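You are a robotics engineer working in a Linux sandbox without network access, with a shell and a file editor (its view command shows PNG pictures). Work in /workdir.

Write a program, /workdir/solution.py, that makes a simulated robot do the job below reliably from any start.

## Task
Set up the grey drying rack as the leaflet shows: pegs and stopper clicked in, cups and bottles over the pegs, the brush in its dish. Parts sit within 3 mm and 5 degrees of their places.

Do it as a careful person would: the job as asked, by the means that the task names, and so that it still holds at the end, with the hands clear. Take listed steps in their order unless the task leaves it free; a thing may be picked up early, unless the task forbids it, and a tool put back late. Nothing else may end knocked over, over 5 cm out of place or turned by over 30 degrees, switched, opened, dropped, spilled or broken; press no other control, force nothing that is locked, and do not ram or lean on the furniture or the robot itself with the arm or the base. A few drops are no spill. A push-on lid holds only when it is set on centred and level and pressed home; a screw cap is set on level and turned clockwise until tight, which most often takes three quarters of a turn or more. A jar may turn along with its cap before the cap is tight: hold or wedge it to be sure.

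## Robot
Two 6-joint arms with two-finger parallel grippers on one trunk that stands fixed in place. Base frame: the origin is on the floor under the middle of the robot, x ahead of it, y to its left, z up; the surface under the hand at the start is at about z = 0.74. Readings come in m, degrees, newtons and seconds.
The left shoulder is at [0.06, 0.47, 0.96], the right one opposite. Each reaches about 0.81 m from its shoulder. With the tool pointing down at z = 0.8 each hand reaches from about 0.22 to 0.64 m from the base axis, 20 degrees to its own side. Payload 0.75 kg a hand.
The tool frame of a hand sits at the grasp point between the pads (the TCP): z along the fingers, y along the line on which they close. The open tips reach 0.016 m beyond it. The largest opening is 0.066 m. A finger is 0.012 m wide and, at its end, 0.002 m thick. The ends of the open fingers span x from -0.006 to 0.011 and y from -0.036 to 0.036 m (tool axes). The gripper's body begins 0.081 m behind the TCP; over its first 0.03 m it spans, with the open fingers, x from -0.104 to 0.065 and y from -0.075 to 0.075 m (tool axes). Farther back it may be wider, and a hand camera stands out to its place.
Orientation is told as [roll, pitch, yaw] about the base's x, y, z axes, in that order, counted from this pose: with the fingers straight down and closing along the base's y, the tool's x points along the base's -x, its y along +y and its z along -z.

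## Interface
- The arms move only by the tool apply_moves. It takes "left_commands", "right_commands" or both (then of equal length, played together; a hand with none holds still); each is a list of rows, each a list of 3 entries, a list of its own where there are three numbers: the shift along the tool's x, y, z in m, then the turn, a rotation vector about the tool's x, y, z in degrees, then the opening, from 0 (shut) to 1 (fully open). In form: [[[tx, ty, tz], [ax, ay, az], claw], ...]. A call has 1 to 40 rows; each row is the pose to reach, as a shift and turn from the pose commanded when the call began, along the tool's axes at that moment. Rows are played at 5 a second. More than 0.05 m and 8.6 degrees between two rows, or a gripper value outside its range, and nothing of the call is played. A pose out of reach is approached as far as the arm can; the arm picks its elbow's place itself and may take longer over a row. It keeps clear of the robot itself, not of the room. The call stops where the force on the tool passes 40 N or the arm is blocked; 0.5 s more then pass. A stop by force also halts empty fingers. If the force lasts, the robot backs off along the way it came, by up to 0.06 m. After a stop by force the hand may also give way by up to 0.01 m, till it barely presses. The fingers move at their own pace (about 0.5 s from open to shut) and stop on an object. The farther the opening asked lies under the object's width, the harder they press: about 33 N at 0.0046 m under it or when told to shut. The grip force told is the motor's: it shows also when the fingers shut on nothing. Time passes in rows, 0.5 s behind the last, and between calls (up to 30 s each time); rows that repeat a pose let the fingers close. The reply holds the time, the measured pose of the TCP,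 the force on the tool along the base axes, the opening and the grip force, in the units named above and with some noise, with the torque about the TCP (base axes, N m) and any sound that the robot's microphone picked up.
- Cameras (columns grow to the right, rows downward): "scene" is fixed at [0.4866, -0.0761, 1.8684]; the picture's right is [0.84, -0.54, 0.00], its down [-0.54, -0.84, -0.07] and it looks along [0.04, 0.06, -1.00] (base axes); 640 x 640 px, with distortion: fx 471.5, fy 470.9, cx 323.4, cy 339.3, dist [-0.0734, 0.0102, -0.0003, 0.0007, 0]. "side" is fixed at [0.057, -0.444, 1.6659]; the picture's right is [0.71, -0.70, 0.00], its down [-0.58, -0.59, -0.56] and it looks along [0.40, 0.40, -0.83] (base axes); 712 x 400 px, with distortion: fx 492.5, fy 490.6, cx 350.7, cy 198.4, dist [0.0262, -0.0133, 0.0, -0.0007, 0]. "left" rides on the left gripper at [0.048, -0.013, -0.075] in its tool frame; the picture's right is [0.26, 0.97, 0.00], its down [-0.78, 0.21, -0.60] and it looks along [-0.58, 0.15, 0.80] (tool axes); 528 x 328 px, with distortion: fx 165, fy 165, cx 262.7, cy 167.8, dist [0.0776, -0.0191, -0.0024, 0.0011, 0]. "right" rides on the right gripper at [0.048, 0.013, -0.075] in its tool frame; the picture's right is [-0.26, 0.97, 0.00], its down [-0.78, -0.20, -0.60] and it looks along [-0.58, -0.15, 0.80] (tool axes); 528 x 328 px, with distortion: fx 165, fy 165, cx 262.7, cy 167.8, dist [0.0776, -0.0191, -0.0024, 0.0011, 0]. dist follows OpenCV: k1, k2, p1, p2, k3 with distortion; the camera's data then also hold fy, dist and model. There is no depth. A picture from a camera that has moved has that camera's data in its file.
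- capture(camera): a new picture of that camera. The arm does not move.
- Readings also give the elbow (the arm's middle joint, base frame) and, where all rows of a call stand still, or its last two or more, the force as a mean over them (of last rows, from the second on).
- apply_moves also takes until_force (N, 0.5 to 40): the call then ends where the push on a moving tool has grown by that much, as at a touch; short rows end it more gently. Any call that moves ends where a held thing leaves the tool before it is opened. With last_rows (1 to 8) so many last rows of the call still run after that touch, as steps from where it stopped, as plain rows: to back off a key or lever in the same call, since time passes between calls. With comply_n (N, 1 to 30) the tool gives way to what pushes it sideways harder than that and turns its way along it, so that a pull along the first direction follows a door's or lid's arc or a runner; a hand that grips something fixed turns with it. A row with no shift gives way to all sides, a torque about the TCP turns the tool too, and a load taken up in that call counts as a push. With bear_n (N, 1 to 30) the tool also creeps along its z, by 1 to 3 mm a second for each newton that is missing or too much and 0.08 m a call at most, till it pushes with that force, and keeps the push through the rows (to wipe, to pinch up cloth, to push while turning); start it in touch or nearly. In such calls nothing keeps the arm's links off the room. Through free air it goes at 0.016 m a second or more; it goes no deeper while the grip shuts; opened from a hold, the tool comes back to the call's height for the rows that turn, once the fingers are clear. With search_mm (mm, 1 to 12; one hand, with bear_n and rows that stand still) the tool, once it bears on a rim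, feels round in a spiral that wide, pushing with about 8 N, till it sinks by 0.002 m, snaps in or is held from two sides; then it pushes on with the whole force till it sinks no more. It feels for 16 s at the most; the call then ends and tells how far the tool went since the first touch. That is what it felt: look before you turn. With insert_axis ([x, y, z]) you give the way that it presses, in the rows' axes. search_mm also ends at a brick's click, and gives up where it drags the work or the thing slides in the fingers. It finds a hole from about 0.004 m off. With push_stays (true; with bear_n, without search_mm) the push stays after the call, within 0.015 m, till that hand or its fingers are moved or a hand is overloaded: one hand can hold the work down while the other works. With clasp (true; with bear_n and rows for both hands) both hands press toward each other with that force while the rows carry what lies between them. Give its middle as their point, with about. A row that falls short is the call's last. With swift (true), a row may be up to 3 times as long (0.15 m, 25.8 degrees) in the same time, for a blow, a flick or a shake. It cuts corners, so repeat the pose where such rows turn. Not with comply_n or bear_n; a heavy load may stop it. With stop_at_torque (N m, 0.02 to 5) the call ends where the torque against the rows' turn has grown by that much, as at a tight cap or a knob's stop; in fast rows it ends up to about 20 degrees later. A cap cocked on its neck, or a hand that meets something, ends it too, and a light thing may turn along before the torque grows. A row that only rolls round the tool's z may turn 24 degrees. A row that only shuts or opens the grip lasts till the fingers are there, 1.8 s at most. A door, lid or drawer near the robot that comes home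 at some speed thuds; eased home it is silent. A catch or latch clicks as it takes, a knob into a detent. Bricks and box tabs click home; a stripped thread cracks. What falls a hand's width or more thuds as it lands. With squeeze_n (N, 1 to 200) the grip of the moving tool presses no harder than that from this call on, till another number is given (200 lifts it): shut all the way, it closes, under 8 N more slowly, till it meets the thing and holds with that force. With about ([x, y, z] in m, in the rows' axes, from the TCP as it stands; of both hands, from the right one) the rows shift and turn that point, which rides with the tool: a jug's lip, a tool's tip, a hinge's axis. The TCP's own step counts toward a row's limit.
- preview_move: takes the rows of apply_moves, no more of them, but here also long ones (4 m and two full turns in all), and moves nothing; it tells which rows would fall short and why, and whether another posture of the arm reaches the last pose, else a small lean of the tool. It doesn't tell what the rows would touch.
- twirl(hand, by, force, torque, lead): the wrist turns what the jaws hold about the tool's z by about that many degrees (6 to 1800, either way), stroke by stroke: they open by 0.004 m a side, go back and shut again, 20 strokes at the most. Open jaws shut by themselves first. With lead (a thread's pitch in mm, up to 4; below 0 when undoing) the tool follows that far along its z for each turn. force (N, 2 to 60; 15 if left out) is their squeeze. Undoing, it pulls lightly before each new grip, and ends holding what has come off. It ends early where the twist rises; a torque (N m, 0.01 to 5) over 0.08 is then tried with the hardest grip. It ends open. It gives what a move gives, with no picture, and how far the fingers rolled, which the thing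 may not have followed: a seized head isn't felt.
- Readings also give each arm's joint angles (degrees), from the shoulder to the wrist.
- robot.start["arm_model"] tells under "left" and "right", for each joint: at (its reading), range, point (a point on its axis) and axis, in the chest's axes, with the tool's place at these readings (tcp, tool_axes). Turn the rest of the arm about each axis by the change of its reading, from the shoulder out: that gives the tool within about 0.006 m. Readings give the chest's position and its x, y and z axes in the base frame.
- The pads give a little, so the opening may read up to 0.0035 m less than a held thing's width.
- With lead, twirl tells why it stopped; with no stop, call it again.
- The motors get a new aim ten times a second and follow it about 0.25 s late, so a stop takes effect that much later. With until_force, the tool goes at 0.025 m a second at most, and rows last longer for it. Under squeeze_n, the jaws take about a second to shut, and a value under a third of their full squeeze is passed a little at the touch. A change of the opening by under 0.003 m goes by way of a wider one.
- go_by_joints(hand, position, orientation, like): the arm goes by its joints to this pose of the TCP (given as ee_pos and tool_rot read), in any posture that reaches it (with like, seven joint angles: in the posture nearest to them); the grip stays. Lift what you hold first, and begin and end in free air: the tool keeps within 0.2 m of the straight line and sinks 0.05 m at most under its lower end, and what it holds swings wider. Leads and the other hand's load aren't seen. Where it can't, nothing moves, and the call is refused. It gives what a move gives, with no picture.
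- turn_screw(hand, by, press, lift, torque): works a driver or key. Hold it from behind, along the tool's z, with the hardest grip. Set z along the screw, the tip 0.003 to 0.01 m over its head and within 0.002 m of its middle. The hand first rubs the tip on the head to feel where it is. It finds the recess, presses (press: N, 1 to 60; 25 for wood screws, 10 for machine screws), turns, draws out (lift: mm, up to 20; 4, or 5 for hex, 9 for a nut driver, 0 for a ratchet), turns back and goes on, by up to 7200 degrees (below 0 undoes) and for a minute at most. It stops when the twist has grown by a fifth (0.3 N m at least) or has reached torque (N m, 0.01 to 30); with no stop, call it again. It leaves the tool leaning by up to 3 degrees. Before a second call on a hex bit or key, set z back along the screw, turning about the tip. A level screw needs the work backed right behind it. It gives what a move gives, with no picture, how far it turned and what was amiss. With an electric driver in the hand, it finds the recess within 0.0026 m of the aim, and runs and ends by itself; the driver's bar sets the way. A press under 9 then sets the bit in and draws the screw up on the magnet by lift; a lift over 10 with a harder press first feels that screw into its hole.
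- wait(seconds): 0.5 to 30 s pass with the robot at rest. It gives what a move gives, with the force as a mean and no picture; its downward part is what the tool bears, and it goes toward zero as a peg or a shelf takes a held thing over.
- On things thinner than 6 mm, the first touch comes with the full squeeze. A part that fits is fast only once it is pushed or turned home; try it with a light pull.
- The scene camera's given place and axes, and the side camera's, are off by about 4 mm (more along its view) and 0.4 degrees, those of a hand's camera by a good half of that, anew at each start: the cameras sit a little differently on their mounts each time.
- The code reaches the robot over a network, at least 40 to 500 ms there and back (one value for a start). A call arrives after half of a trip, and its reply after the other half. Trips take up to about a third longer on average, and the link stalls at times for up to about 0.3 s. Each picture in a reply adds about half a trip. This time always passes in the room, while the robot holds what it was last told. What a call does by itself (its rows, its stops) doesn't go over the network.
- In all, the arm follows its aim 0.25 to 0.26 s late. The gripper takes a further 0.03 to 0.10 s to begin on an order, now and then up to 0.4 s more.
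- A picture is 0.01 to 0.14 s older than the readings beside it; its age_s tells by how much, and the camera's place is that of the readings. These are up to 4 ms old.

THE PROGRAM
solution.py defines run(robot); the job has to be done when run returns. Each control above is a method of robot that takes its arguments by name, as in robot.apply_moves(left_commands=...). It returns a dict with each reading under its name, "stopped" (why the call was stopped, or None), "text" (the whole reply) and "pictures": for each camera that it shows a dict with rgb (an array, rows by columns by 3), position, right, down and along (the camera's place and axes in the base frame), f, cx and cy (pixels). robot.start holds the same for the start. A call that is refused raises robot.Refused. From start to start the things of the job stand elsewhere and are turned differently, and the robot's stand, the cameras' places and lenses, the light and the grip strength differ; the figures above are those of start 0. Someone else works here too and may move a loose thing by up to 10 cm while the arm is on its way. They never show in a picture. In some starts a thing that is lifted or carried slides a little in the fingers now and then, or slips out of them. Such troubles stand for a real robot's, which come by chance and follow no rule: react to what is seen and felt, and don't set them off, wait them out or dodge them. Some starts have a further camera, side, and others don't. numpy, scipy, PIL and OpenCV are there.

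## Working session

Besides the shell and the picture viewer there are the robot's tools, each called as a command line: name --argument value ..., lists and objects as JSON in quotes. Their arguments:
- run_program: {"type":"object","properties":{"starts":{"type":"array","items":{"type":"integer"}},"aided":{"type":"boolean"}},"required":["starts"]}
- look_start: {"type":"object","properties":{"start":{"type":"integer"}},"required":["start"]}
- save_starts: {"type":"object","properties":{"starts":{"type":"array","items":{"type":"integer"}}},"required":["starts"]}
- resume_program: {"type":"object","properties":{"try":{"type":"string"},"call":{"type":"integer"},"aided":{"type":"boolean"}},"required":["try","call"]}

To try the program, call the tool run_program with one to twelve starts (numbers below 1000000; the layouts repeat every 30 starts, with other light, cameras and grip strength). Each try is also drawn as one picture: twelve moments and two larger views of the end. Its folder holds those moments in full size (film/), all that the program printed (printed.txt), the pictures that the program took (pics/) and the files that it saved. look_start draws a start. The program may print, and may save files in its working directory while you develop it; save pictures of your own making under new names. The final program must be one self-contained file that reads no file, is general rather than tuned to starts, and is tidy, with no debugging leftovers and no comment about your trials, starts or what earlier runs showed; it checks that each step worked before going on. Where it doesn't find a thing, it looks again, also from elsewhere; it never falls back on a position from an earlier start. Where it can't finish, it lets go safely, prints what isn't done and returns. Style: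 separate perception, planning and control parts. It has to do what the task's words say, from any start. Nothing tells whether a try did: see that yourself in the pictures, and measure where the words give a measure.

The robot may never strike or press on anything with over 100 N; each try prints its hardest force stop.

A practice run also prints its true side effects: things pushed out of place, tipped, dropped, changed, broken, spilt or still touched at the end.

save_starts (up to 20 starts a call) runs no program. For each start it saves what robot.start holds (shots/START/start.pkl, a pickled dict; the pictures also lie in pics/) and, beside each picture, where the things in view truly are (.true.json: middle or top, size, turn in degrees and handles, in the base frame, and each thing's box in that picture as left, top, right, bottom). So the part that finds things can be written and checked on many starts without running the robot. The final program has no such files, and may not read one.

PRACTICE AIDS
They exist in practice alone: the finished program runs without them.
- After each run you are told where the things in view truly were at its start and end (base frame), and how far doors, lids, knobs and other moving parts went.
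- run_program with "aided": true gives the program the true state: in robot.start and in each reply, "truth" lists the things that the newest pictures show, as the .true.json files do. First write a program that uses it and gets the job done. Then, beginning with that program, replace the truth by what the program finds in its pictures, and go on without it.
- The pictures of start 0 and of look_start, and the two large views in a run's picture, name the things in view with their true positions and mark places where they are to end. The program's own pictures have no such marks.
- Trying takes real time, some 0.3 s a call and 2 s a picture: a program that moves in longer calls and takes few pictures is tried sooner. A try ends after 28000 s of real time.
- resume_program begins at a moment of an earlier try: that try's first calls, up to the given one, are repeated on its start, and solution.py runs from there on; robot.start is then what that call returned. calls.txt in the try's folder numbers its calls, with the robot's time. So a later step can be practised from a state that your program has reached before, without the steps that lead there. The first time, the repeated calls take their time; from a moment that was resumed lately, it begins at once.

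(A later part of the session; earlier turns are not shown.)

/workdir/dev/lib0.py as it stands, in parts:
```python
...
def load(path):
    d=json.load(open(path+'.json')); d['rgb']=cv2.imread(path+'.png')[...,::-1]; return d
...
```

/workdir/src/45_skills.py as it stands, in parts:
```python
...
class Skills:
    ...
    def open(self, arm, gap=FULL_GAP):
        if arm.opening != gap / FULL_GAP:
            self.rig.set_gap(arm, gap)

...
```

View /workdir/start0/pics/000_scene.png

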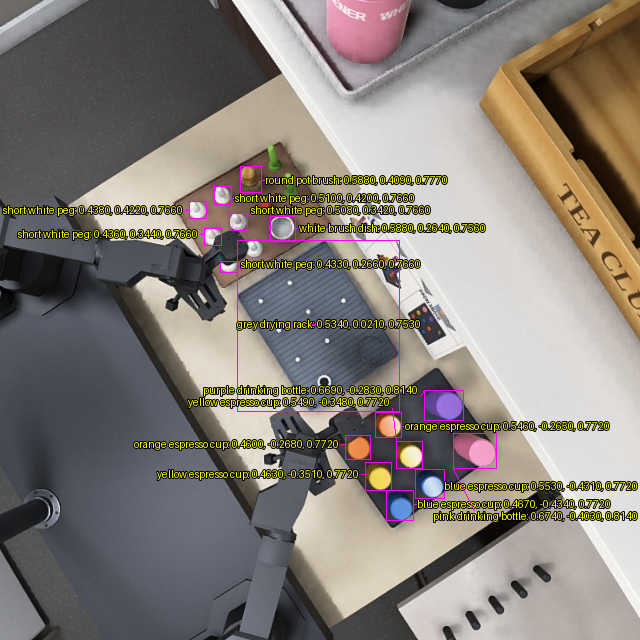

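```bash
cd /workdir; cat src/40_control.py; cat tmp/pl4.py; cat dev/devlib.py
```

```text
# ----------------------------------------------------------------------------
# Control: soft arms with friction, steered by their readings
# ----------------------------------------------------------------------------

SAG = np.radians([0.0, -1.27, -0.45, 0.0, 0.0, 0.0])    # command minus reading, midway through the slack
SLACK = np.radians([0.1, 0.68, 0.15, 0.08, 0.08, 0.08])
FAST, STEADY, SLOW = 0.16, 0.09, 0.03                   # metres a second
ROW_TIME = 0.2
CREEP = 0.4                                             # outwards, for each metre that it is held up


class Arm:
    """One arm: what it reads, what it was last told, and where it truly is."""

    def __init__(self, start, side):
        self.side, self.sign = side, 1 if side == "left" else -1
        self.chain = Chain(start, side)
        mount = self.reading(start).inverse() @ stated_pose(start["pictures"][side])
        self.calibration = Calibration(self.chain, mount)
        self.read(start)
        self.aim, self.sag, self.opening = self.q.copy(), SAG.copy(), 1.0

    def reading(self, reply):
        return Pose(reply[self.side + "_ee_pos"], axes_of_reading(reply[self.side + "_tool_rot"]))

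    def read(self, reply):
        seed = np.radians(reply[self.side + "_joint angles"])[Chain.MOVING]
        self.q = self.chain.inverse(self.reading(reply), seed)
        self.gap = reply[self.side + "_finger_gap"]

    @property
    def pose(self):
        return self.calibration.tool(self.q)

    def stretch(self, pose):
        return self.chain.stretch(pose.shifted(-self.calibration.base))

    def aims_along(self, path):
        """Joint commands that lead through true poses, each joint's slack being taken up where it turns round."""
        q, lead, aims = self.q, self.aim - self.q, []
        for pose in path:
            target = self.calibration.joints_for(pose, q)
            sag = SAG + (self.sag - SAG) * np.exp(-np.abs(target - self.q).max() / 0.3)
            lead = np.clip(lead + sag - self.sag + 12 * (target - q), sag - SLACK, sag + SLACK)
            aims.append(target + lead)
            q, self.sag = target, sag
        return aims

    def learn_slack(self, before, last_step):
        """After a free move, note where in its slack each joint has come to rest."""
        lead = self.aim - self.q
        moved = (np.abs(self.q - before) > 0.002) & ((self.q - before) * last_step > 0)
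        self.sag = np.where(moved, lead - np.sign(last_step) * SLACK, np.clip(self.sag, lead - SLACK, lead + SLACK))

    def forget_command(self):
        """After a stop the robot has taken a new aim near where the arm is."""
        self.sag = SAG.copy()
        self.aim = self.q + SAG

    def rows_to(self, aims):
        base = self.chain.forward(self.aim)[0].inverse()
        steps = [base @ self.chain.forward(aim)[0] for aim in aims]
        return [[step.p.tolist(), np.degrees(rotvec(step.R)).tolist(), self.opening] for step in steps]


def timed(start, waypoints, speed):
    """One pose a row through the waypoints, starting and ending each leg gently."""
    poses = []
    for a, b in zip([start] + waypoints, waypoints):
        step = a.step_to(b)
        length = max(np.linalg.norm(step[:3]), 0.3 * np.linalg.norm(step[3:]))
        if length > 0.0005 or b is waypoints[-1]:
            count = 1 + int(1.3 * length / (speed * ROW_TIME))
            t = np.arange(1, count + 1) / count
            poses += between(a, b, 0.4 * t + 0.6 * t * t * (3 - 2 * t))
    return poses


class Rig:
    """The robot's arms and cameras."""

    def __init__(self, robot):
        self.robot = robot
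        self.left, self.right = self.arms = [Arm(robot.start, side) for side in ("left", "right")]
        self.gains = {}
        self.scene_shift = np.zeros(3)
        self.clicked = False

    def take_in(self, reply):
        for arm in self.arms:
            arm.read(reply)
        self.clicked |= any(line.startswith("heard") and ("snap" in line or "click" in line)
                            for line in reply["text"].splitlines())

    def picture(self, camera):
        return self.robot.capture(camera=camera)["pictures"][camera]

    def scene_view(self):
        picture = self.picture("scene")
        view = View(picture, stated_pose(picture).shifted(self.scene_shift), self.gains.get("scene", 1.0))
        for arm in self.arms:
            blind_arm(view, arm.chain, arm.q)
        return view

    def hand_view(self, arm):
        picture = self.picture(arm.side)
        arm.q = arm.chain.inverse(stated_pose(picture) @ arm.calibration.stated_mount.inverse(), arm.q)
        view = View(picture, arm.calibration.camera(arm.q), self.gains.get(arm.side, 1.0))
        blind_fingers(view, arm.pose, arm.gap)
        return view

    def go_by_joints(self, arm, pose):
        """Go to a pose as the motors read it, after which the arm's command is known."""
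        try:
            self.take_in(self.robot.go_by_joints(hand=arm.side, position=pose.p.tolist(),
                                                 orientation=reading_of_axes(pose.R).tolist()))
            arm.aim, arm.sag = arm.chain.inverse(pose, arm.q), SAG.copy()
        except self.robot.Refused:
            arm.forget_command()

    def play(self, aims):
        """Play joint commands, given for each arm that moves; tell why it stopped, if it did."""
        count = max(map(len, aims.values()))
        aims = {arm: own + own[-1:] * (count - len(own)) for arm, own in aims.items()}
        aims = self.spaced(aims)
        for first in range(0, len(next(iter(aims.values()))), 40):
            part = {arm: own[first:first + 40] for arm, own in aims.items()}
            try:
                reply = self.robot.apply_moves(**{arm.side + "_commands": arm.rows_to(own) for arm, own in part.items()})
            except self.robot.Refused as refusal:
                return f"was refused its move ({refusal})"
            self.take_in(reply)
            for arm, own in part.items():
                arm.aim = own[-1]
            if reply["stopped"] or "short by" in reply["text"]:
                for arm in part:
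                    arm.forget_command()
                return f"has stopped ({reply['stopped'] or 'out of reach'})"
        return None

    @staticmethod
    def spaced(aims):
        """The same commands, with rows put in where two lie too far apart for one step."""
        pieces = 1
        for arm, own in aims.items():
            poses = [arm.chain.forward(q)[0] for q in [arm.aim] + own]
            steps = np.array([a.step_to(b) for a, b in zip(poses, poses[1:])])
            size = np.maximum(np.linalg.norm(steps[:, :3], axis=1) / 0.046, np.linalg.norm(steps[:, 3:], axis=1) / 0.135)
            pieces = np.maximum(pieces, 1 + size.astype(int))
        return {arm: [a + (b - a) * (k + 1) / n for a, b, n in zip([arm.aim] + own, own, pieces) for k in range(n)]
                for arm, own in aims.items()}

    def move_together(self, routes, speed=FAST, free=True):
        """Lead each given arm through its true waypoints; free tells that nothing will hold it up."""
        before = {arm: arm.q for arm in routes}
        paths = {arm: timed(arm.pose, waypoints, speed) for arm, waypoints in routes.items()}
        aims = {arm: arm.aims_along(path) for arm, path in paths.items()}
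        last = {arm: own[-1] - ([arm.aim] + own)[-2] for arm, own in aims.items()}
        stopped = self.play({arm: own + own[-1:] for arm, own in aims.items()})
        if free and not stopped:
            for arm in routes:
                arm.learn_slack(before[arm], last[arm])
        return stopped

    def move(self, arm, *waypoints, speed=FAST, free=True):
        return self.move_together({arm: list(waypoints)}, speed, free)

    def settle(self, arm, goal, across=0.001, height=0.002, tries=5):
        """Correct until the tool is this close to goal, asking a little less if the arm keeps hunting round it."""
        for attempt in range(tries):
            miss = arm.pose.step_to(goal) / (1 + 0.25 * max(attempt - 2, 0))
            if np.hypot(*miss[:2]) < across and abs(miss[2]) < height and np.linalg.norm(miss[3:]) < 0.015:
                return
            self.move(arm, goal, speed=SLOW)

    def bear_down(self, arm, goal, contact):
        """Aim at a goal that lies below a contact at the given height, allowing for the arm's outward creep."""
        inward = unit((arm.chain.shoulder - goal.p) * [1, 1, 0])
        return self.move(arm, goal.shifted(CREEP * max(contact - goal.p[2], 0) * inward), speed=SLOW, free=False)

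    def set_gap(self, arm, gap):
        """Move the fingers, the joints resting in the middle of their slack so that they do not creep."""
        arm.opening = float(np.clip(gap / FULL_GAP, 0, 1))
        return self.play({arm: [arm.q + arm.sag] * 3})
"""Planner statistics for parts that fall on their way and roll against their neighbours. usage: seed count where(near|far) [verbose]"""
exec(open('/workdir/dev/lib0.py').read())
import time,sys,os,re
def force(a): return ''
def fault(*a): pass
note=lambda *a:None
seed,count,where=int(sys.argv[1]),int(sys.argv[2]),sys.argv[3]; V=len(sys.argv)>4; ONLY=sys.argv[4].split(',') if V and sys.argv[4]!='v' else None
def cks_of(run):
    t=open('/workdir/runs/%s/log.txt'%run).read()
    d={int(m.group(2)):int(m.group(1)) for m in reversed(list(re.finditer(r'CHECKPOINT (\d+) step (\d+)',t)))}; d['ready']=int(re.search(r'CHECKPOINT (\d+) ready',t).group(1)); return d
def faked(job):
    rig,sk=job.rig,job.skills; job.stat=dict(held=0,takes=[])
    def play(aims):
        for arm,own in rig.spaced(aims).items():
            arm.aim=own[-1]; arm.q=own[-1]-arm.sag; arm.gap=max(arm.opening*FULL_GAP,job.stat['held'])
    rig.play=play; sk.recognise=lambda *a,**k:True; sk.follow=lambda *a:0; sk.sight_load=lambda:None
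    take=sk.take
    def tk(thing,plan):
        job.stat['held']=plan.shape.grip_width; job.stat['takes'].append(thing.shape.name.split()[0])
        if V: print('   ',thing.shape.name,mm(thing.pose.p),plan.arm.side,'h%.0f'%(plan.shape.grip_height*1000),plan.tilt,int(plan.take_azimuth),int(plan.put_azimuth),mm(plan.target.p),'lean',round(plan.target.lean),'cost',round(plan.cost,1))
        return take(thing,plan)
    sk.take=tk
    put=sk.put_on_table
    def pt():
        t=put(); job.stat['held']=0
        if 60<t.pose.lean<150: t.pose=resting(t.shape,np.r_[t.middle[:2],job.world.ground_at(t.middle)],t.shape.lying_lean,heading(t.pose.axis))
        return t
    sk.put_on_table=pt
def case(k):
    rng=np.random.default_rng(seed*1000+k); run='018_start%d'%rng.choice([100,104,105,106,108,111]); cks=cks_of(run)
    n=int(rng.integers(-2,19)); job=restore(run,cks['ready'] if n<0 else cks[n if n else 1]); w=job.world; faked(job)
    for a in job.rig.arms: job.skills.park(a)
    if n<0: shape=(DISH,BRUSH)[n]; dst=np.array([0.29,0,0.74]); seat=None
    else: shape,seat=w.steps_left()[0]; dst=w.place_of(seat).p
    thing=min(w.loose_of(shape),key=lambda t:t.pose.p[0]); w.vacated.append(Thing(shape,thing.pose)); src=thing.pose.p; obs=w.obstacles(thing); pts=solid_points(shape)
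    def free(pose):
        p=pose.apply(pts); on=w.over_rack(p)
        return distance_to_things(p,obs)>0.0003 and min(distance_to_things(o.apply(solid_points(s)),[(shape,pose)]) for s,o in obs)>0 and (w.over_rack(middle_of(shape,pose)) or not on.any()) and distance_to_room(p)>0
    for _ in range(500):
        xy=src+(dst-src)*(rng.uniform(0,0.35) if where=='near' else rng.uniform(0.35,1))+rng.normal(0,0.025,3); xy[2]=w.ground_at(xy)
        lean=shape.lying_lean if rng.uniform()<0.85 else 0; to=rng.uniform(0,360); pose=resting(shape,xy,lean,to)
        if free(pose): break
    else: return None
    d=rot_z(rng.uniform(0,360))[:,0]*0.002
    for _ in range(int(rng.uniform(0,25))):
        nx=xy+d; nx[2]=w.ground_at(nx); new=resting(shape,nx,lean,to)
        if not free(new): break
        xy,pose=nx,new
    thing.pose=untwisted(pose); return job,thing,seat,n,xy,1000*distance_to_things(pose.apply(pts),obs)
def attempt(job,thing,seat):
    w=job.world; shape=thing.shape
    for job.swing in SWINGS[1:4]:
        try:
            things=[t for t in w.loose if t.shape is shape and t is thing] or w.loose_of(shape)
            if seat is None: job.pick(things,job.planner(things[0]).free_spots(MIDDLE_SPOTS),0.03,[job.rig.left])
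            else: job.pick(things,[w.place_of(seat)],WAY_IN[shape][0]+HOVER,job.rig.arms)
            return 'ok'
        except Trouble as e: r='FAIL %s'%e
    return r
if __name__=='__main__' and count:
    good=tot=0
    for k in (map(int,ONLY) if ONLY else range(count)):
        c=case(k)
        if not c: continue
        job,thing,seat,n,xy,gap=c; t=time.time(); head='%d step %d %s %s lean %.0f to %.0f gap %.0f %s'%(k,n,thing.shape.name,mm(xy[:2]).round(),thing.pose.lean,heading(thing.pose.axis),gap,'RACK' if job.world.over_rack(xy) else '')
        r=attempt(job,thing,seat); tot+=1; good+=r=='ok'
        if r!='ok' or V or len(set(job.stat['takes']))>1: print(head,'->',r,job.stat['takes'],'%.0fs'%(time.time()-t),flush=True)
    print('ok',good,'of',tot)
import pickle, time, os
np.set_printoptions(precision=2, suppress=True, linewidth=220)
class Spy:
    """Wraps the robot: counts calls, logs replies."""
    def __init__(s, robot): s.r=robot; s.start=robot.start; s.Refused=robot.Refused; s.n=0; s.last=robot.start
    def __getattr__(s, name):
        def call(**kw):
            rep=getattr(s.r,name)(**kw); s.n+=1
            if name=='capture' and 'truth' in rep:
                with open('truth.jsonl','a') as f: print(json.dumps([s.n,rep['truth']]),file=f)
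            if name!='capture':
                s.last=rep
                with open('joints.txt','a') as f: print(s.n,name,rep['left_joint angles'],rep['right_joint angles'],rep['right_ee_pos'],file=f)
                extra=[l for l in rep['text'].split('\n') if not l.startswith(('clock','left_','right_','chest','left joints','right joints','stops so far'))]
                if extra or rep['stopped']: note('   reply',name,rep['stopped'],extra)
            return rep
        return call
_LOG=[]; _SPY=[None]
def note(*a):
    if not _LOG: _LOG.append(open('log.txt','w'))
    s=_SPY[0]
    print('%4d %6.1f'%(s.n,s.last['clock']) if s else '',*a,file=_LOG[0],flush=True)
def spy(robot):
    if RESUME: Job.__init__=lambda s,r: None
    _SPY[0]=Spy(robot); return _SPY[0]
def mm(v): return (np.asarray(v)*1000).round(1)
def pstr(step): return '%s %s'%(mm(step[:3]),np.degrees(step[3:]).round(1))
def force(arm): return _SPY[0].last[arm.side+'_wrist_force']
def shot(name,view,groups,sc=2):
    im=cv2.resize((255*np.clip(view.rgb/255,0,1)**.75).astype(np.uint8)[...,::-1],None,fx=sc,fy=sc,interpolation=cv2.INTER_CUBIC)
    for m in groups:
        if not len(m): continue
        o,t=m.measure(view,2)
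        for p,oo,tt in zip(m.pixels,o,t): cv2.circle(im,tuple(np.rint((p+0.5)*sc-0.5).astype(int)),1,(0,220,0) if abs(oo)<0.9 and tt>0.15 else (0,0,255),-1)
    if view.width==528: im=im[::-1,::-1].copy()
    cv2.putText(im,'%d %s'%(_SPY[0].n,name),(5,22),0,0.7,(0,255,255),2)
    os.makedirs('shots',exist_ok=True); cv2.imwrite('shots/%04d_%s.jpg'%(_SPY[0].n,name.replace(' ','_')),im,[1,85])

class _P(pickle.Pickler):
    def persistent_id(s,o):
        if isinstance(o,Spy): return ('spy',)
        if isinstance(o,(type,Shape)):
            for k,v in globals().items():
                if v is o: return ('g',k)
class _U(pickle.Unpickler):
    def persistent_load(s,i): return _SPY[0] if i[0]=='spy' else globals()[i[1]]
def checkpoint(job,name=''):
    os.makedirs('ck',exist_ok=True); _P(open('ck/%d.pkl'%_SPY[0].n,'wb')).dump(job); note('CHECKPOINT',_SPY[0].n,name)
def restore(robot,run,n):
    spy(robot).n=n
    return _U(open('/workdir/runs/%s/ck/%d.pkl'%(run,n),'rb')).load()

def record(arm):
    l=_SPY[0].last
    with open('statics.txt','a') as f: print(_SPY[0].n,arm.sign,*arm.q,*arm.aim,*l[arm.side+'_wrist_force'],*l[arm.side+'_ft_torque'],file=f)

RESUME=None
def resumed(job):
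    if not RESUME: return job
    _SPY[0].n=RESUME[1]
    return _U(open('/workdir/runs/%s/ck/%d.pkl'%RESUME,'rb')).load()


import json
def truth_errors(things):
    """Errors of parts in the rack's frame, from a truth list."""
    rack=[t for t in things if 'rack' in t['name']]
    if not rack: return 'no rack'
    R=Pose([*rack[0]['centre'][:2],0],rot_z(rack[0]['yaw']+90)); seats=np.array([p for _,p in LEAFLET])[:,:2]
    near=lambda t,R:(lambda d:d[np.argmin(np.linalg.norm(d,axis=1))])(R.inverse().apply(t['centre'])[:2]-seats)
    pegs=[t for t in things if 'peg' in t['name'] and np.linalg.norm(near(t,R))<0.006]
    for _ in range(3):
        if len(pegs)>2:
            x=least_squares(lambda x:np.r_[np.ravel([near(t,R.nudged(np.r_[x[:2],0,0,0,x[2]])) for t in pegs]),(R.p[:2]+x[:2]-rack[0]['centre'][:2])],np.zeros(3)).x
            R=R.nudged(np.r_[x[:2],0,0,0,x[2]])
    return 'rack %s %.1f | '%(mm(R.p[:2]),R.yaw)+' '.join('%s%s%s'%(t['name'].split()[0][:3],mm(near(t,R)),'' if not t['tilt'] else 'T%d'%t['tilt']) for t in things if 'rack' not in t['name'] and t not in pegs)
def report(job,name):
    if 'truth' not in _SPY[0].start: return
    for a in job.rig.arms: job.skills.park(a)
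    t=truth_errors(_SPY[0].capture(camera='scene')['truth']); note('TRUTH',name,t)

FAULTS={}
def fault(skills,where):
    """FAULTS: start -> [(shape name, which pick of it, mode)]"""
    start=int(os.getcwd().rsplit('start',1)[1].split('_')[0]); load=skills.load; rig=skills.rig; arm=load.arm; w=skills.world
    if not w.over_rack(load.plan.target.p): return
    done=sum(s is load.shape for s,_ in w.fitted)
    for f in FAULTS.get(start,[]):
        if f[0]==load.shape.name and f[1]==done and (where=='over')==(f[2]=='over'):
            FAULTS[start].remove(f); rng=np.random.default_rng(start*100+len(w.fitted))
            goal=load.tool_for(load.plan.target).raised(WAY_IN[load.shape][0]+HOVER)
            if f[2]=='mid':
                path=along([arm.pose]+plan_route(arm,goal,load.points(),TABLE_Z+0.035,w.obstacles()))
                rig.move(arm,path[0].raised(0.0),speed=STEADY)
                k=int(len(path)*rng.uniform(0.15,0.85)); rig.play({arm:arm.aims_along(path[:k+1])})
            if f[2]=='tumble':
                pts=solid_points(load.shape)
                for _ in range(300):
                    xy=np.array([rng.uniform(0.25,0.62),arm.sign*rng.uniform(0.2,0.45),TRAY_Z]); lean=min(load.shape.tipping_lean+18,66)
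                    tool=resting(load.shape,xy+0.012*UP,lean,rng.uniform(0,360))@Pose(R=rot_z(rng.uniform(0,360)))@load.grip.inverse()
                    if arm.stretch(tool)<0.58 and arm.chain.reaches(tool) and turn_between(tool.R,easy_axes(arm,tool.p))<100 and room_for(np.vstack([load.points(),hand_points(FULL_GAP)]),[tool],w.obstacles())>0.025 and tool.apply(hand_points(FULL_GAP))[:,2].min()>TRAY_Z+0.012: break
                else: note('FAULT no pose'); return
                skills.cross(arm,tool)
            note('FAULT',f,mm(load.pose.p),'lean %.0f to %.0f'%(load.pose.lean,heading(load.pose.axis)))
            rig.set_gap(arm,FULL_GAP); rig.move(arm,within_reach(arm,backed_off(arm.pose,0.04).raised(0.03+0.4*load.shape.height)),speed=STEADY); rig.set_gap(arm,0.0)
            if 'truth' in _SPY[0].start:
                for a in rig.arms: skills.park(a)
                note('FAULT truth',[(t['name'],t['centre'],t['tilt']) for t in _SPY[0].capture(camera='scene')['truth'] if t['tilt']])
            return
```

```bash
cd /workdir; ls shots | tr '\n' ' '; python - <<'E'
import json,glob,numpy as np
rows=[]
for s in range(30):
    f=glob.glob(f'/workdir/shots/{s}/pics/*scene*.true.json')
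    if not f: continue
    d=json.load(open(f[0]))
    if s==0: print(json.dumps(d)[:1500])
    items=d if isinstance(d,list) else d.get('things',d)
    for t in items:
        if 'rack' in t['name']: rows.append((s,t))
for s,t in rows: print(s,{k:v for k,v in t.items() if k not in('name','box','size')})
E
```

```text
0 1 10 11 12 13 14 15 16 17 18 19 2 20 21 22 23 24 25 26 27 28 29 3 4 5 6 7 8 9 {"time_s": 0.0, "things": [{"name": "grey drying rack", "centre": [0.534, 0.021, 0.753], "size": [0.33, 0.254, 0.026], "yaw": -90.0, "tilt": 0, "foot_top_z": [0.74, 0.766], "box": [237, 240, 399, 411]}, {"name": "yellow espresso cup", "centre": [0.463, -0.351, 0.772], "size": [0.056, 0.056, 0.057], "yaw": -88.0, "tilt": 0, "foot_top_z": [0.744, 0.801], "box": [365, 462, 391, 490]}, {"name": "blue espresso cup", "centre": [0.467, -0.434, 0.772], "size": [0.056, 0.056, 0.057], "yaw": -88.0, "tilt": 0, "foot_top_z": [0.744, 0.801], "box": [386, 490, 413, 520]}, {"name": "orange espresso cup", "centre": [0.46, -0.268, 0.772], "size": [0.056, 0.056, 0.057], "yaw": -88.0, "tilt": 0, "foot_top_z": [0.744, 0.801], "box": [345, 435, 370, 459]}, {"name": "orange espresso cup", "centre": [0.546, -0.265, 0.772], "size": [0.056, 0.056, 0.057], "yaw": -88.0, "tilt": 0, "foot_top_z": [0.744, 0.801], "box": [375, 412, 401, 437]}, {"name": "yellow espresso cup", "centre": [0.549, -0.348, 0.772], "size": [0.056, 0.056, 0.057], "yaw": -88.0, "tilt": 0, "foot_top_z": [0.744, 0.801], "box": [396, 441, 422, 468]}, {"name": "blue espresso cup", "centre": [0.553, -0.431, 0.772], "size": [0.056, 0.056, 0.057], "yaw": -88.0, "tilt": 0, "foot_top_z": [0.744, 0.801], "box": [415, 469, 444, 498]}, {"name": "pink drinking bottle", "centre": [0.674, -0.403, 0.814], "size": [0.057, 0.057, 0.141], "yaw": -88.0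, "tilt": 0, "foot_top_z": [0.744, 0.885], "box": [453, 433, 496, 468]}, {"name": "purple drinking b
0 {'centre': [0.534, 0.021, 0.753], 'yaw': -90.0, 'tilt': 0, 'foot_top_z': [0.74, 0.766]}
1 {'centre': [0.555, 0.017, 0.753], 'yaw': -94.0, 'tilt': 0, 'foot_top_z': [0.74, 0.766]}
2 {'centre': [0.531, 0.006, 0.753], 'yaw': -91.0, 'tilt': 0, 'foot_top_z': [0.74, 0.766]}
3 {'centre': [0.533, 0.004, 0.753], 'yaw': -88.0, 'tilt': 0, 'foot_top_z': [0.74, 0.766]}
4 {'centre': [0.568, 0.017, 0.753], 'yaw': -86.0, 'tilt': 0, 'foot_top_z': [0.74, 0.766]}
5 {'centre': [0.531, 0.005, 0.753], 'yaw': -87.0, 'tilt': 0, 'foot_top_z': [0.74, 0.766]}
6 {'centre': [0.525, 0.012, 0.753], 'yaw': -95.0, 'tilt': 0, 'foot_top_z': [0.74, 0.766]}
7 {'centre': [0.573, 0.0, 0.753], 'yaw': -88.0, 'tilt': 0, 'foot_top_z': [0.74, 0.766]}
8 {'centre': [0.54, 0.015, 0.753], 'yaw': -91.0, 'tilt': 0, 'foot_top_z': [0.74, 0.766]}
9 {'centre': [0.574, -0.005, 0.753], 'yaw': -90.0, 'tilt': 0, 'foot_top_z': [0.74, 0.766]}
10 {'centre': [0.533, 0.0, 0.753], 'yaw': -93.0, 'tilt': 0, 'foot_top_z': [0.74, 0.766]}
11 {'centre': [0.522, 0.008, 0.753], 'yaw': -90.0, 'tilt': 0, 'foot_top_z': [0.74, 0.766]}
12 {'centre': [0.537, 0.009, 0.753], 'yaw': -85.0, 'tilt': 0, 'foot_top_z': [0.74, 0.766]}
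13 {'centre': [0.558, 0.001, 0.753], 'yaw': -89.0, 'tilt': 0, 'foot_top_z': [0.74, 0.766]}
14 {'centre': [0.52, 0.014, 0.753], 'yaw': -92.0, 'tilt': 0, 'foot_top_z': [0.74, 0.766]}
15 {'centre': [0.557, 0.016, 0.753], 'yaw': -93.0, 'tilt': 0, 'foot_top_z': [0.74, 0.766]}
16 {'centre': [0.533, 0.009, 0.753], 'yaw': -96.0, 'tilt': 0, 'foot_top_z': [0.74, 0.766]}
17 {'centre': [0.561, 0.01, 0.753], 'yaw': -90.0, 'tilt': 0, 'foot_top_z': [0.74, 0.766]}
18 {'centre': [0.532, 0.008, 0.753], 'yaw': -95.0, 'tilt': 0, 'foot_top_z': [0.74, 0.766]}
19 {'centre': [0.545, 0.024, 0.753], 'yaw': -90.0, 'tilt': 0, 'foot_top_z': [0.74, 0.766]}
20 {'centre': [0.529, 0.006, 0.753], 'yaw': -86.0, 'tilt': 0, 'foot_top_z': [0.74, 0.766]}
21 {'centre': [0.568, 0.01, 0.753], 'yaw': -93.0, 'tilt': 0, 'foot_top_z': [0.74, 0.766]}
22 {'centre': [0.557, 0.013, 0.753], 'yaw': -95.0, 'tilt': 0, 'foot_top_z': [0.74, 0.766]}
23 {'centre': [0.513, 0.02, 0.753], 'yaw': -93.0, 'tilt': 0, 'foot_top_z': [0.74, 0.766]}
24 {'centre': [0.522, 0.021, 0.753], 'yaw': -92.0, 'tilt': 0, 'foot_top_z': [0.74, 0.766]}
25 {'centre': [0.568, 0.017, 0.753], 'yaw': -88.0, 'tilt': 0, 'foot_top_z': [0.74, 0.766]}
26 {'centre': [0.525, 0.024, 0.753], 'yaw': -90.0, 'tilt': 0, 'foot_top_z': [0.74, 0.766]}
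27 {'centre': [0.563, 0.016, 0.753], 'yaw': -92.0, 'tilt': 0, 'foot_top_z': [0.74, 0.766]}
28 {'centre': [0.578, 0.005, 0.753], 'yaw': -90.0, 'tilt': 0, 'foot_top_z': [0.74, 0.766]}
29 {'centre': [0.529, 0.01, 0.753], 'yaw': -85.0, 'tilt': 0, 'foot_top_z': [0.74, 0.766]}
```

View /workdir/runs/022_start203/film.png

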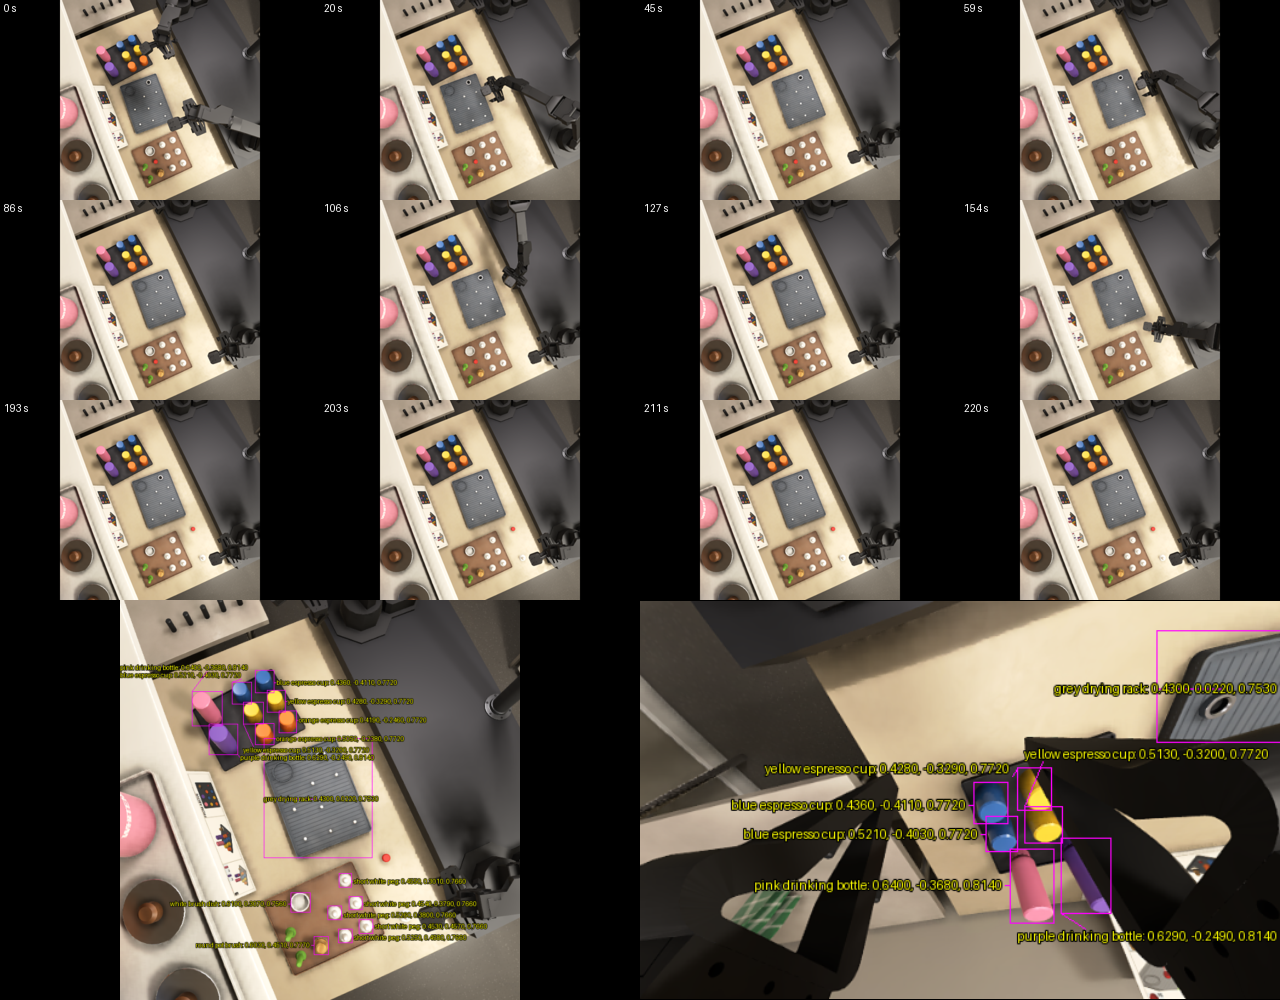

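```bash
cd /workdir; cat dev/lib0.py; cat src/10_geometry.py | sed -n 95,203p; for s in 201 202 204 205; do echo == $s; grep -E "TROUBLE|FAULT|CARRY|TRUTH|reply" runs/022_start$s/log.txt | grep -v "heard" | cut -c1-260; done; ls runs/022_start5018*/log.txt
```

```text
import numpy as np, cv2, pickle, json, glob
from scipy.spatial.transform import Rotation
from scipy.optimize import least_squares
np.set_printoptions(precision=2,suppress=True,linewidth=200)
EDGE_NOISE=1.0
for f in sorted(glob.glob('/workdir/src/*.py')): exec(compile(open(f).read(),f,'exec'))
def start(s): return pickle.load(open(f'/workdir/shots/{s}/start.pkl','rb'))
def truth(s):
    th={}
    for f in glob.glob(f'/workdir/shots/{s}/pics/*.true.json'):
        for t in json.load(open(f))['things']: th[(t['name'],tuple(t['centre']))]=t
    return list(th.values())
def draw(view,groups,sc=3,box=None,gamma=0.7,dots=None):
    im=(255*np.clip(view.rgb/255,0,1)**gamma).astype(np.uint8)[...,::-1]
    im=cv2.resize(im,None,fx=sc,fy=sc,interpolation=cv2.INTER_CUBIC)
    cs,_=cv2.findContours(cv2.resize(view.blind,None,fx=sc,fy=sc,interpolation=cv2.INTER_NEAREST),cv2.RETR_LIST,cv2.CHAIN_APPROX_SIMPLE); cv2.drawContours(im,cs,-1,(255,0,255),1)
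    for m in groups:
        if not len(m): continue
        o,t=m.measure(view,2)
        for p,oo,tt in zip(m.pixels,o,t):
            cv2.circle(im,tuple(np.rint((p+0.5)*sc-0.5).astype(int)),1,(0,255,0) if abs(oo)<0.7 and tt>0.15 else (0,0,255),-1)
    if box is not None: im=im[max(0,int(box[1]*sc)):int(box[3]*sc),max(0,int(box[0]*sc)):int(box[2]*sc)]
    return im
def tile(ims,cols):
    H=max(i.shape[0] for i in ims);W=max(i.shape[1] for i in ims)
    ims=[cv2.copyMakeBorder(i,0,H-i.shape[0],0,W-i.shape[1],cv2.BORDER_CONSTANT) for i in ims]
    while len(ims)%cols: ims.append(np.zeros_like(ims[0]))
    return np.vstack([np.hstack(ims[i:i+cols]) for i in range(0,len(ims),cols)])
def load(path):
    d=json.load(open(path+'.json')); d['rgb']=cv2.imread(path+'.png')[...,::-1]; return d
class _U(pickle.Unpickler):
    def persistent_load(s,i): return None if i[0]=='spy' else globals()[i[1]]
def restore(run,n): return _U(open('/workdir/runs/%s/ck/%d.pkl'%(run,n),'rb')).load()
def note(*a): print(*a)
def mm(v): return (np.asarray(v)*1000).round(1)
def pstr(step): return '%s %s'%(mm(step[:3]),np.degrees(step[3:]).round(1))
def shot(*a): pass
def pic_of(run,call):
    """picture file taken by capture call number `call`"""
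    caps=[int(l.split()[0]) for l in open(f'/workdir/runs/{run}/calls.txt') if 'capture' in l]
    fs=sorted({f[:-5] for f in glob.glob(f'/workdir/runs/{run}/pics/*.json') if not f.split('/')[-1].startswith('000') and 'true' not in f},key=lambda f:int(f.split('/')[-1].split('_')[0]))
    return fs[caps.index(call)]
def view_at(job,run,call,gap=0.066):
    f=pic_of(run,call); p=load(f)
    if f.endswith('scene'): return View(p,gains=job.rig.gains['scene'])
    arm=job.rig.left if f.endswith('left') else job.rig.right
    job.rig.picture=lambda c:p; arm.gap=gap; arm.q=arm.chain.rest.copy()
    return job.rig.hand_view(arm)
    """Axes of a thing whose top leans towards a heading."""
    return rot_z(towards) @ rot([0.0, np.radians(lean), 0.0])


def untwisted(pose):
    """The pose of a turned solid without any twist about its axis; a lean too small to be sure of is dropped."""
    return Pose(pose.p, leaning(pose.lean, heading(pose.axis)) if pose.lean > 4 else None)


def resting(shape, point, lean, towards):
    """The pose of a leaning thing that touches the ground with its middle over a point of it."""
    R = leaning(lean, towards) if lean else np.eye(3)
    return Pose(point + shape.depth_under(shape.height / 2, lean) * UP - shape.height / 2 * R[:, 2], R)


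def middle_of(shape, pose):
    return pose.p + pose.axis * shape.height / 2


def turn_between(A, B):
    """The angle between sets of axes, in degrees."""
    return np.degrees(np.arccos(np.clip((np.sum(A * B, (-2, -1)) - 1) / 2, -1.0, 1.0)))


def tool_axes(azimuth, tilt):
    """Tool pointing down, then leaning out by tilt towards azimuth; its jaws close level."""
    return rot_z(azimuth) @ rot([0.0, -np.radians(tilt), 0.0]) @ TOOL_DOWN


def axes_of_reading(angles):
    return Rotation.from_euler("xyz", angles, degrees=True).as_matrix() @ TOOL_DOWN


def reading_of_axes(R):
    return Rotation.from_matrix(R @ TOOL_DOWN).as_euler("xyz", degrees=True)


class Chain:
    """Forward and inverse kinematics of one arm, from the model that the robot reports."""

    MOVING = [0, 1, 3, 4, 5, 6]

    def __init__(self, start, side):
        model = start["arm_model"][side]
        chest = Pose(start["chest position"], np.array(start["chest axes"]).T)
        self.rest = np.radians(model["at"])[self.MOVING]
        self.limits = np.radians(model["range"])[self.MOVING]
        self.points = chest.apply(model["point"])[self.MOVING]
        self.axes = unit(np.array(model["axis"])[self.MOVING] @ chest.R.T)
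        axes = Rotation.from_matrix(np.array(model["tool_axes"]).T).as_matrix()
        self.tool = chest @ Pose(model["tcp"], axes)
        self.shoulder = self.points[1]
        self.hand_length = np.linalg.norm(self.tool.p - self.points[4])

    def _links(self, q):
        R, t = np.eye(3), np.zeros(3)
        axes, points = [], []
        for axis, point, turn in zip(self.axes, self.points, q - self.rest):
            axes.append(R @ axis)
            points.append(R @ point + t)
            r = rot(axis * turn)
            t = t + R @ (point - r @ point)
            R = R @ r
        return Pose(t, R) @ self.tool, np.array(axes), np.array(points)

    def joint_places(self, q):
        return self._links(q)[2]

    def forward(self, q):
        """The tool's pose and its Jacobian."""
        pose, axes, points = self._links(q)
        return pose, np.vstack([np.cross(axes, pose.p - points).T, axes.T])

    def inverse(self, goal, seed):
        """Joint angles near seed that reach goal, or come as close as they can."""
        q = np.array(seed, float)
        for _ in range(40):
            pose, J = self.forward(q)
            error = pose.step_to(goal)
            if np.abs(error).max() < 1e-6:
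                break
            step = np.linalg.solve(J.T @ J + 1e-6 * np.eye(6), J.T @ error)
            q += step * min(1.0, 0.3 / max(np.abs(step).max(), 1e-9))
        return q

    def posture(self, pose):
        """The joint angles for a pose, with the wrist bent the usual way."""
        seed = self.rest.copy()
        seed[0] += self.axes[0, 2] * np.radians(wrap(heading(pose.p - self.shoulder) - heading(self.tool.p - self.shoulder)))
        q = self.inverse(pose, seed)
        if np.sin(q[4]) < 0:
            q[3:] = q[3] + np.pi, -q[4], q[5] + np.pi
        return np.radians(wrap(np.degrees(q)))

    def follows(self, path, q):
        """Whether from a posture it can follow some poses, within its joints' ranges and with the wrist well bent."""
        for pose in path:
            q = self.inverse(pose, q)
            if (np.any((q < self.limits[:, 0] + 0.08) | (q > self.limits[:, 1] - 0.08)) or abs(q[3]) > np.pi / 2
                    or q[4] < 0.15 or np.abs(self.forward(q)[0].step_to(pose)).max() > 1e-4):
                return False
        return True

    def reaches(self, pose):
        return self.follows([pose], self.posture(pose))

    def stretch(self, pose):
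        """Distance from the shoulder to the wrist."""
        return np.linalg.norm(pose.p - self.hand_length * pose.axis - self.shoulder)
== 201
  84  148.2 FAULT ('brush', 1, None) [570.1 366.1 774.1] lean 51 to -104
  88  157.1 TROUBLE the brush is not in the hand
  99  176.5 CARRY brush [553.6 349.  766.2] lean 89 to -87 left 60 0 -67 [600.  251.  744.3] lean 0 cost 13.7
 308  508.1 FAULT ('tall peg', 1, 90) [685.4 260.6 765.9] lean 35 to 91
 312  518.0 TROUBLE the tall peg is not in the hand
 321  538.0 CARRY tall peg [704.1 270.3 759.9] lean 98 to 56 left 110 -30 0 [400.8 412.  762.7] lean 98 cost 7.3
 342  575.2 CARRY tall peg [404.  412.5 766.8] lean 99 to -10 left 65 0 -15 [660.  320.3 747.7] lean 11 cost 5.6
 461  764.8 FAULT ('yellow cup', 1, None) [ 454.8 -349.8  780. ] lean 61 to 121
 465  774.9 TROUBLE the yellow cup is not in the hand
 569  941.4 CARRY yellow cup [ 456.7 -336.5  769.7] lean 93 to 104 right 60 0 90 [ 428.  -253.5  742.7] lean 0 cost 10.6
 715 1188.8 TRUTH assembled rack [390.3   5.4] 4.0 | yel[ 0.  -1.4] blu[ 1.3 -0.2] ora[ 0.9 -0.2] ora[ 1.5 -0.5] yel[ 1.1 -0. ] blu[ 0.3 -0.6] pin[1.1 1.1] pur[-0.1 -0.1] whi[ 0.7 -1. ] rou[ 1.6 -2.1]
 739 1248.3 TRUTH checked rack [390.3   5.4] 4.0 | yel[ 0.  -1.4] blu[ 1.3 -0.2] ora[ 0.9 -0.2] ora[ 1.5 -0.5] yel[ 1.1 -0. ] blu[ 0.3 -0.6] pin[1.1 1.1] pur[-0.1 -0.1] whi[ 0.7 -1. ] rou[ 1.6 -2.1]
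== 202
  85  167.1 FAULT ('brush', 1, None) [538.2 396.7 771.2] lean 51 to -87
  89  177.4 TROUBLE the brush is not in the hand
 158  316.3 FAULT ('short peg', 1, None) [406.9 320.9 772.6] lean 61 to -66
 162  325.4 TROUBLE the short peg is not in the hand
 171  346.7 CARRY short peg [414.6 302.9 761.9] lean 107 to -70 left 80 0 15 [424.9 279.1 751.1] lean 23 cost 7.1
 371  687.9 FAULT ('tall peg', 2, -90) [667.1 461.7 765.8] lean 35 to -94
 375  697.5 TROUBLE the tall peg is not in the hand
 384  717.8 CARRY tall peg [686.9 443.9 762.4] lean 99 to -43 left 120 15 0 [460.  442.  764.9] lean 99 cost 3.4
 402  748.5 CARRY tall peg [460.2 427.2 760. ] lean 95 to 0 left 70 0 0 [648.5 366.2 748.4] lean 11 cost 5.5
 510  948.6 FAULT ('blue cup', 1, None) [ 408.7 -389.5  779.4] lean 61 to -37
 514  959.8 TROUBLE the blue cup is not in the hand
 525  980.6 CARRY blue cup [ 439.9 -363.8  770.3] lean 91 to -36 right 100 30 0 [ 401.9 -438.8  771.7] lean 93 cost 8.3
 542 1016.5 CARRY blue cup [ 403.3 -439.4  771.1] lean 93 to 5 right 80 0 -15 [ 421.4 -428.9  755.1] lean 24 cost 4.9
 726 1347.7 TRUTH assembled rack [385.5   1.3] 3.7 | yel[-0.7  0.2] blu[-0.1 -1.1] ora[-0.4 -0.2] ora[-0.8  0.5] yel[-0.3 -0.7] blu[-0.5  0.1] pin[ 0.1 -0.4] pur[-0.4 -0.6] whi[-0.8 -0.3] rou[-0.8 -0.3]
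 751 1418.7 TRUTH checked rack [385.5   1.3] 3.7 | yel[-0.7  0.2] blu[-0.1 -1.1] ora[-0.4 -0.2] ora[-0.8  0.5] yel[-0.3 -0.7] blu[-0.5  0.1] pin[ 0.1 -0.4] pur[-0.4 -0.6] whi[-0.8 -0.3] rou[-0.8 -0.3]
== 204
  87  173.5 FAULT ('brush', 1, None) [553.7 377.9 771.4] lean 51 to -71
  91  184.1 TROUBLE the brush is not in the hand
 102  207.1 CARRY brush [558.8 375.  764.5] lean 70 to -64 left 50 15 -52 [583.5 258.1 743.5] lean 0 cost 6.9
 202  403.7 FAULT ('short peg', 2, None) [400.  312.4 773.1] lean 61 to 84
 206  414.4 TROUBLE the short peg is not in the hand
 217  436.7 CARRY short peg [399.2 308.  746.5] lean 13 to -1 left 25 -15 -22 [582.3 255.1 744.3] lean 0 cost 0.2
 582 1060.6 FAULT ('blue cup', 2, 'rack') [248.6 -68.5 788.9] lean 61 to -19
 586 1070.6 TROUBLE the blue cup is not in the hand
 597 1091.0 CARRY orange cup [381.4 -43.6 753.5] lean 0 to 0 right 20 53 15 [ 508.  -348.8  745.4] lean 0 cost 0.0
 614 1127.8 TROUBLE there is no way to move the blue cup
 643 1180.5 CARRY orange cup [380.5 -43.2 753.1] lean 0 to 0 right 20 53 15 [ 508.  -348.8  745.4] lean 0 cost 0.0
 662 1220.1 TROUBLE there is no way to move the blue cup
 691 1273.0 CARRY orange cup [380.7 -43.  753.4] lean 0 to 0 right 20 53 15 [ 508.  -348.8  745.4] lean 0 cost 0.0
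 708 1309.5 TROUBLE there is no way to move the blue cup
 737 1361.8 CARRY blue cup [257.9 -69.2 788.9] lean 103 to -23 right -100 -150 -165 [ 480.1 -413.8  781.6] lean 103 cost 21.1
 757 1426.6 CARRY blue cup [ 485.3 -399.5  773.8] lean 92 to -43 right 60 30 65 [ 501.3 -431.6  745.5] lean 0 cost 11.8
 817 1542.3 FAULT ('pink bottle', 1, None) [ 605.1 -467.9  770.9] lean 35 to 83
 821 1554.9 TROUBLE the pink bottle is not in the hand
 829 1574.1 CARRY pink bottle [ 644.3 -465.8  772.3] lean 89 to 81 right 70 -30 0 [ 614.8 -410.7  750.6] lean 10 cost 11.6
 867 1663.9 CARRY purple bottle [ 651.9 -277.4  783.5] lean 95 to 83 right 110 -30 0 [ 253.3 -329.1  780.5] lean 95 cost 6.2
 885 1701.7 CARRY purple bottle [ 258.5 -326.9  764.4] lean 89 to 36 right 60 0 50 [ 624.5 -418.8  746.3] lean 0 cost 6.0
 935 1795.0 TRUTH assembled rack [387.1  -0.3] 4.0 | yel[1.3 0.8] blu[ 0.5 -0.4] ora[-1.2  0.5] ora[-1.  -0.4] yel[ 0.3 -0.7] blu[-0.5 -0.8] pin[ 1.  -1.1] pur[ 0.1 -0.3] whi[ 0.  -0.1] rou[ 0.  -0.1]
 960 1868.4 TRUTH checked rack [387.1  -0.3] 4.0 | yel[1.3 0.8] blu[ 0.5 -0.4] ora[-1.2  0.5] ora[-1.  -0.4] yel[ 0.3 -0.7] blu[-0.5 -0.8] pin[ 1.  -1.1] pur[ 0.1 -0.3] whi[ 0.  -0.1] rou[ 0.  -0.1]
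== 205
  84  141.7 FAULT ('brush', 1, None) [472.1 346.9 772.1] lean 51 to -10
  88  151.2 TROUBLE the brush is not in the hand
  99  174.0 CARRY brush [504.6 373.5 764.9] lean 90 to -29 left 75 15 0 [294.5 -30.3 746.6] lean 19 cost 9.7
 351  554.6 FAULT ('tall peg', 2, 100) [682.4 407.2 767.4] lean 35 to 102
 355  565.2 TROUBLE the tall peg is not in the hand
 364  583.7 CARRY tall peg [699.8 429.9 760. ] lean 89 to 95 left 55 -30 -55 [663.8 363.  744.7] lean 0 cost 13.2
 509  805.0 FAULT no pose ('orange cup', 2, 'rack')
 619  990.0 TRUTH assembled rack [387.3   4.2] 4.6 | yel[ 0.2 -0.6] blu[ 0.6 -0.9] ora[ 0.2 -0.1] ora[ 0.9 -1.1] yel[-0.6 -0.3] blu[-0.1 -0.6] pin[-1.  -1.2] pur[0.2 0.4] whi[ 0.8 -0.5] rou[ 1.8 -0.6]
 643 1048.5 TRUTH checked rack [387.3   4.2] 4.6 | yel[ 0.2 -0.6] blu[ 0.6 -0.9] ora[ 0.2 -0.1] ora[ 0.9 -1.1] yel[-0.6 -0.3] blu[-0.1 -0.6] pin[-1.  -1.2] pur[0.2 0.4] whi[ 0.8 -0.5] rou[ 1.8 -0.6]
runs/022_start5018/log.txt
```

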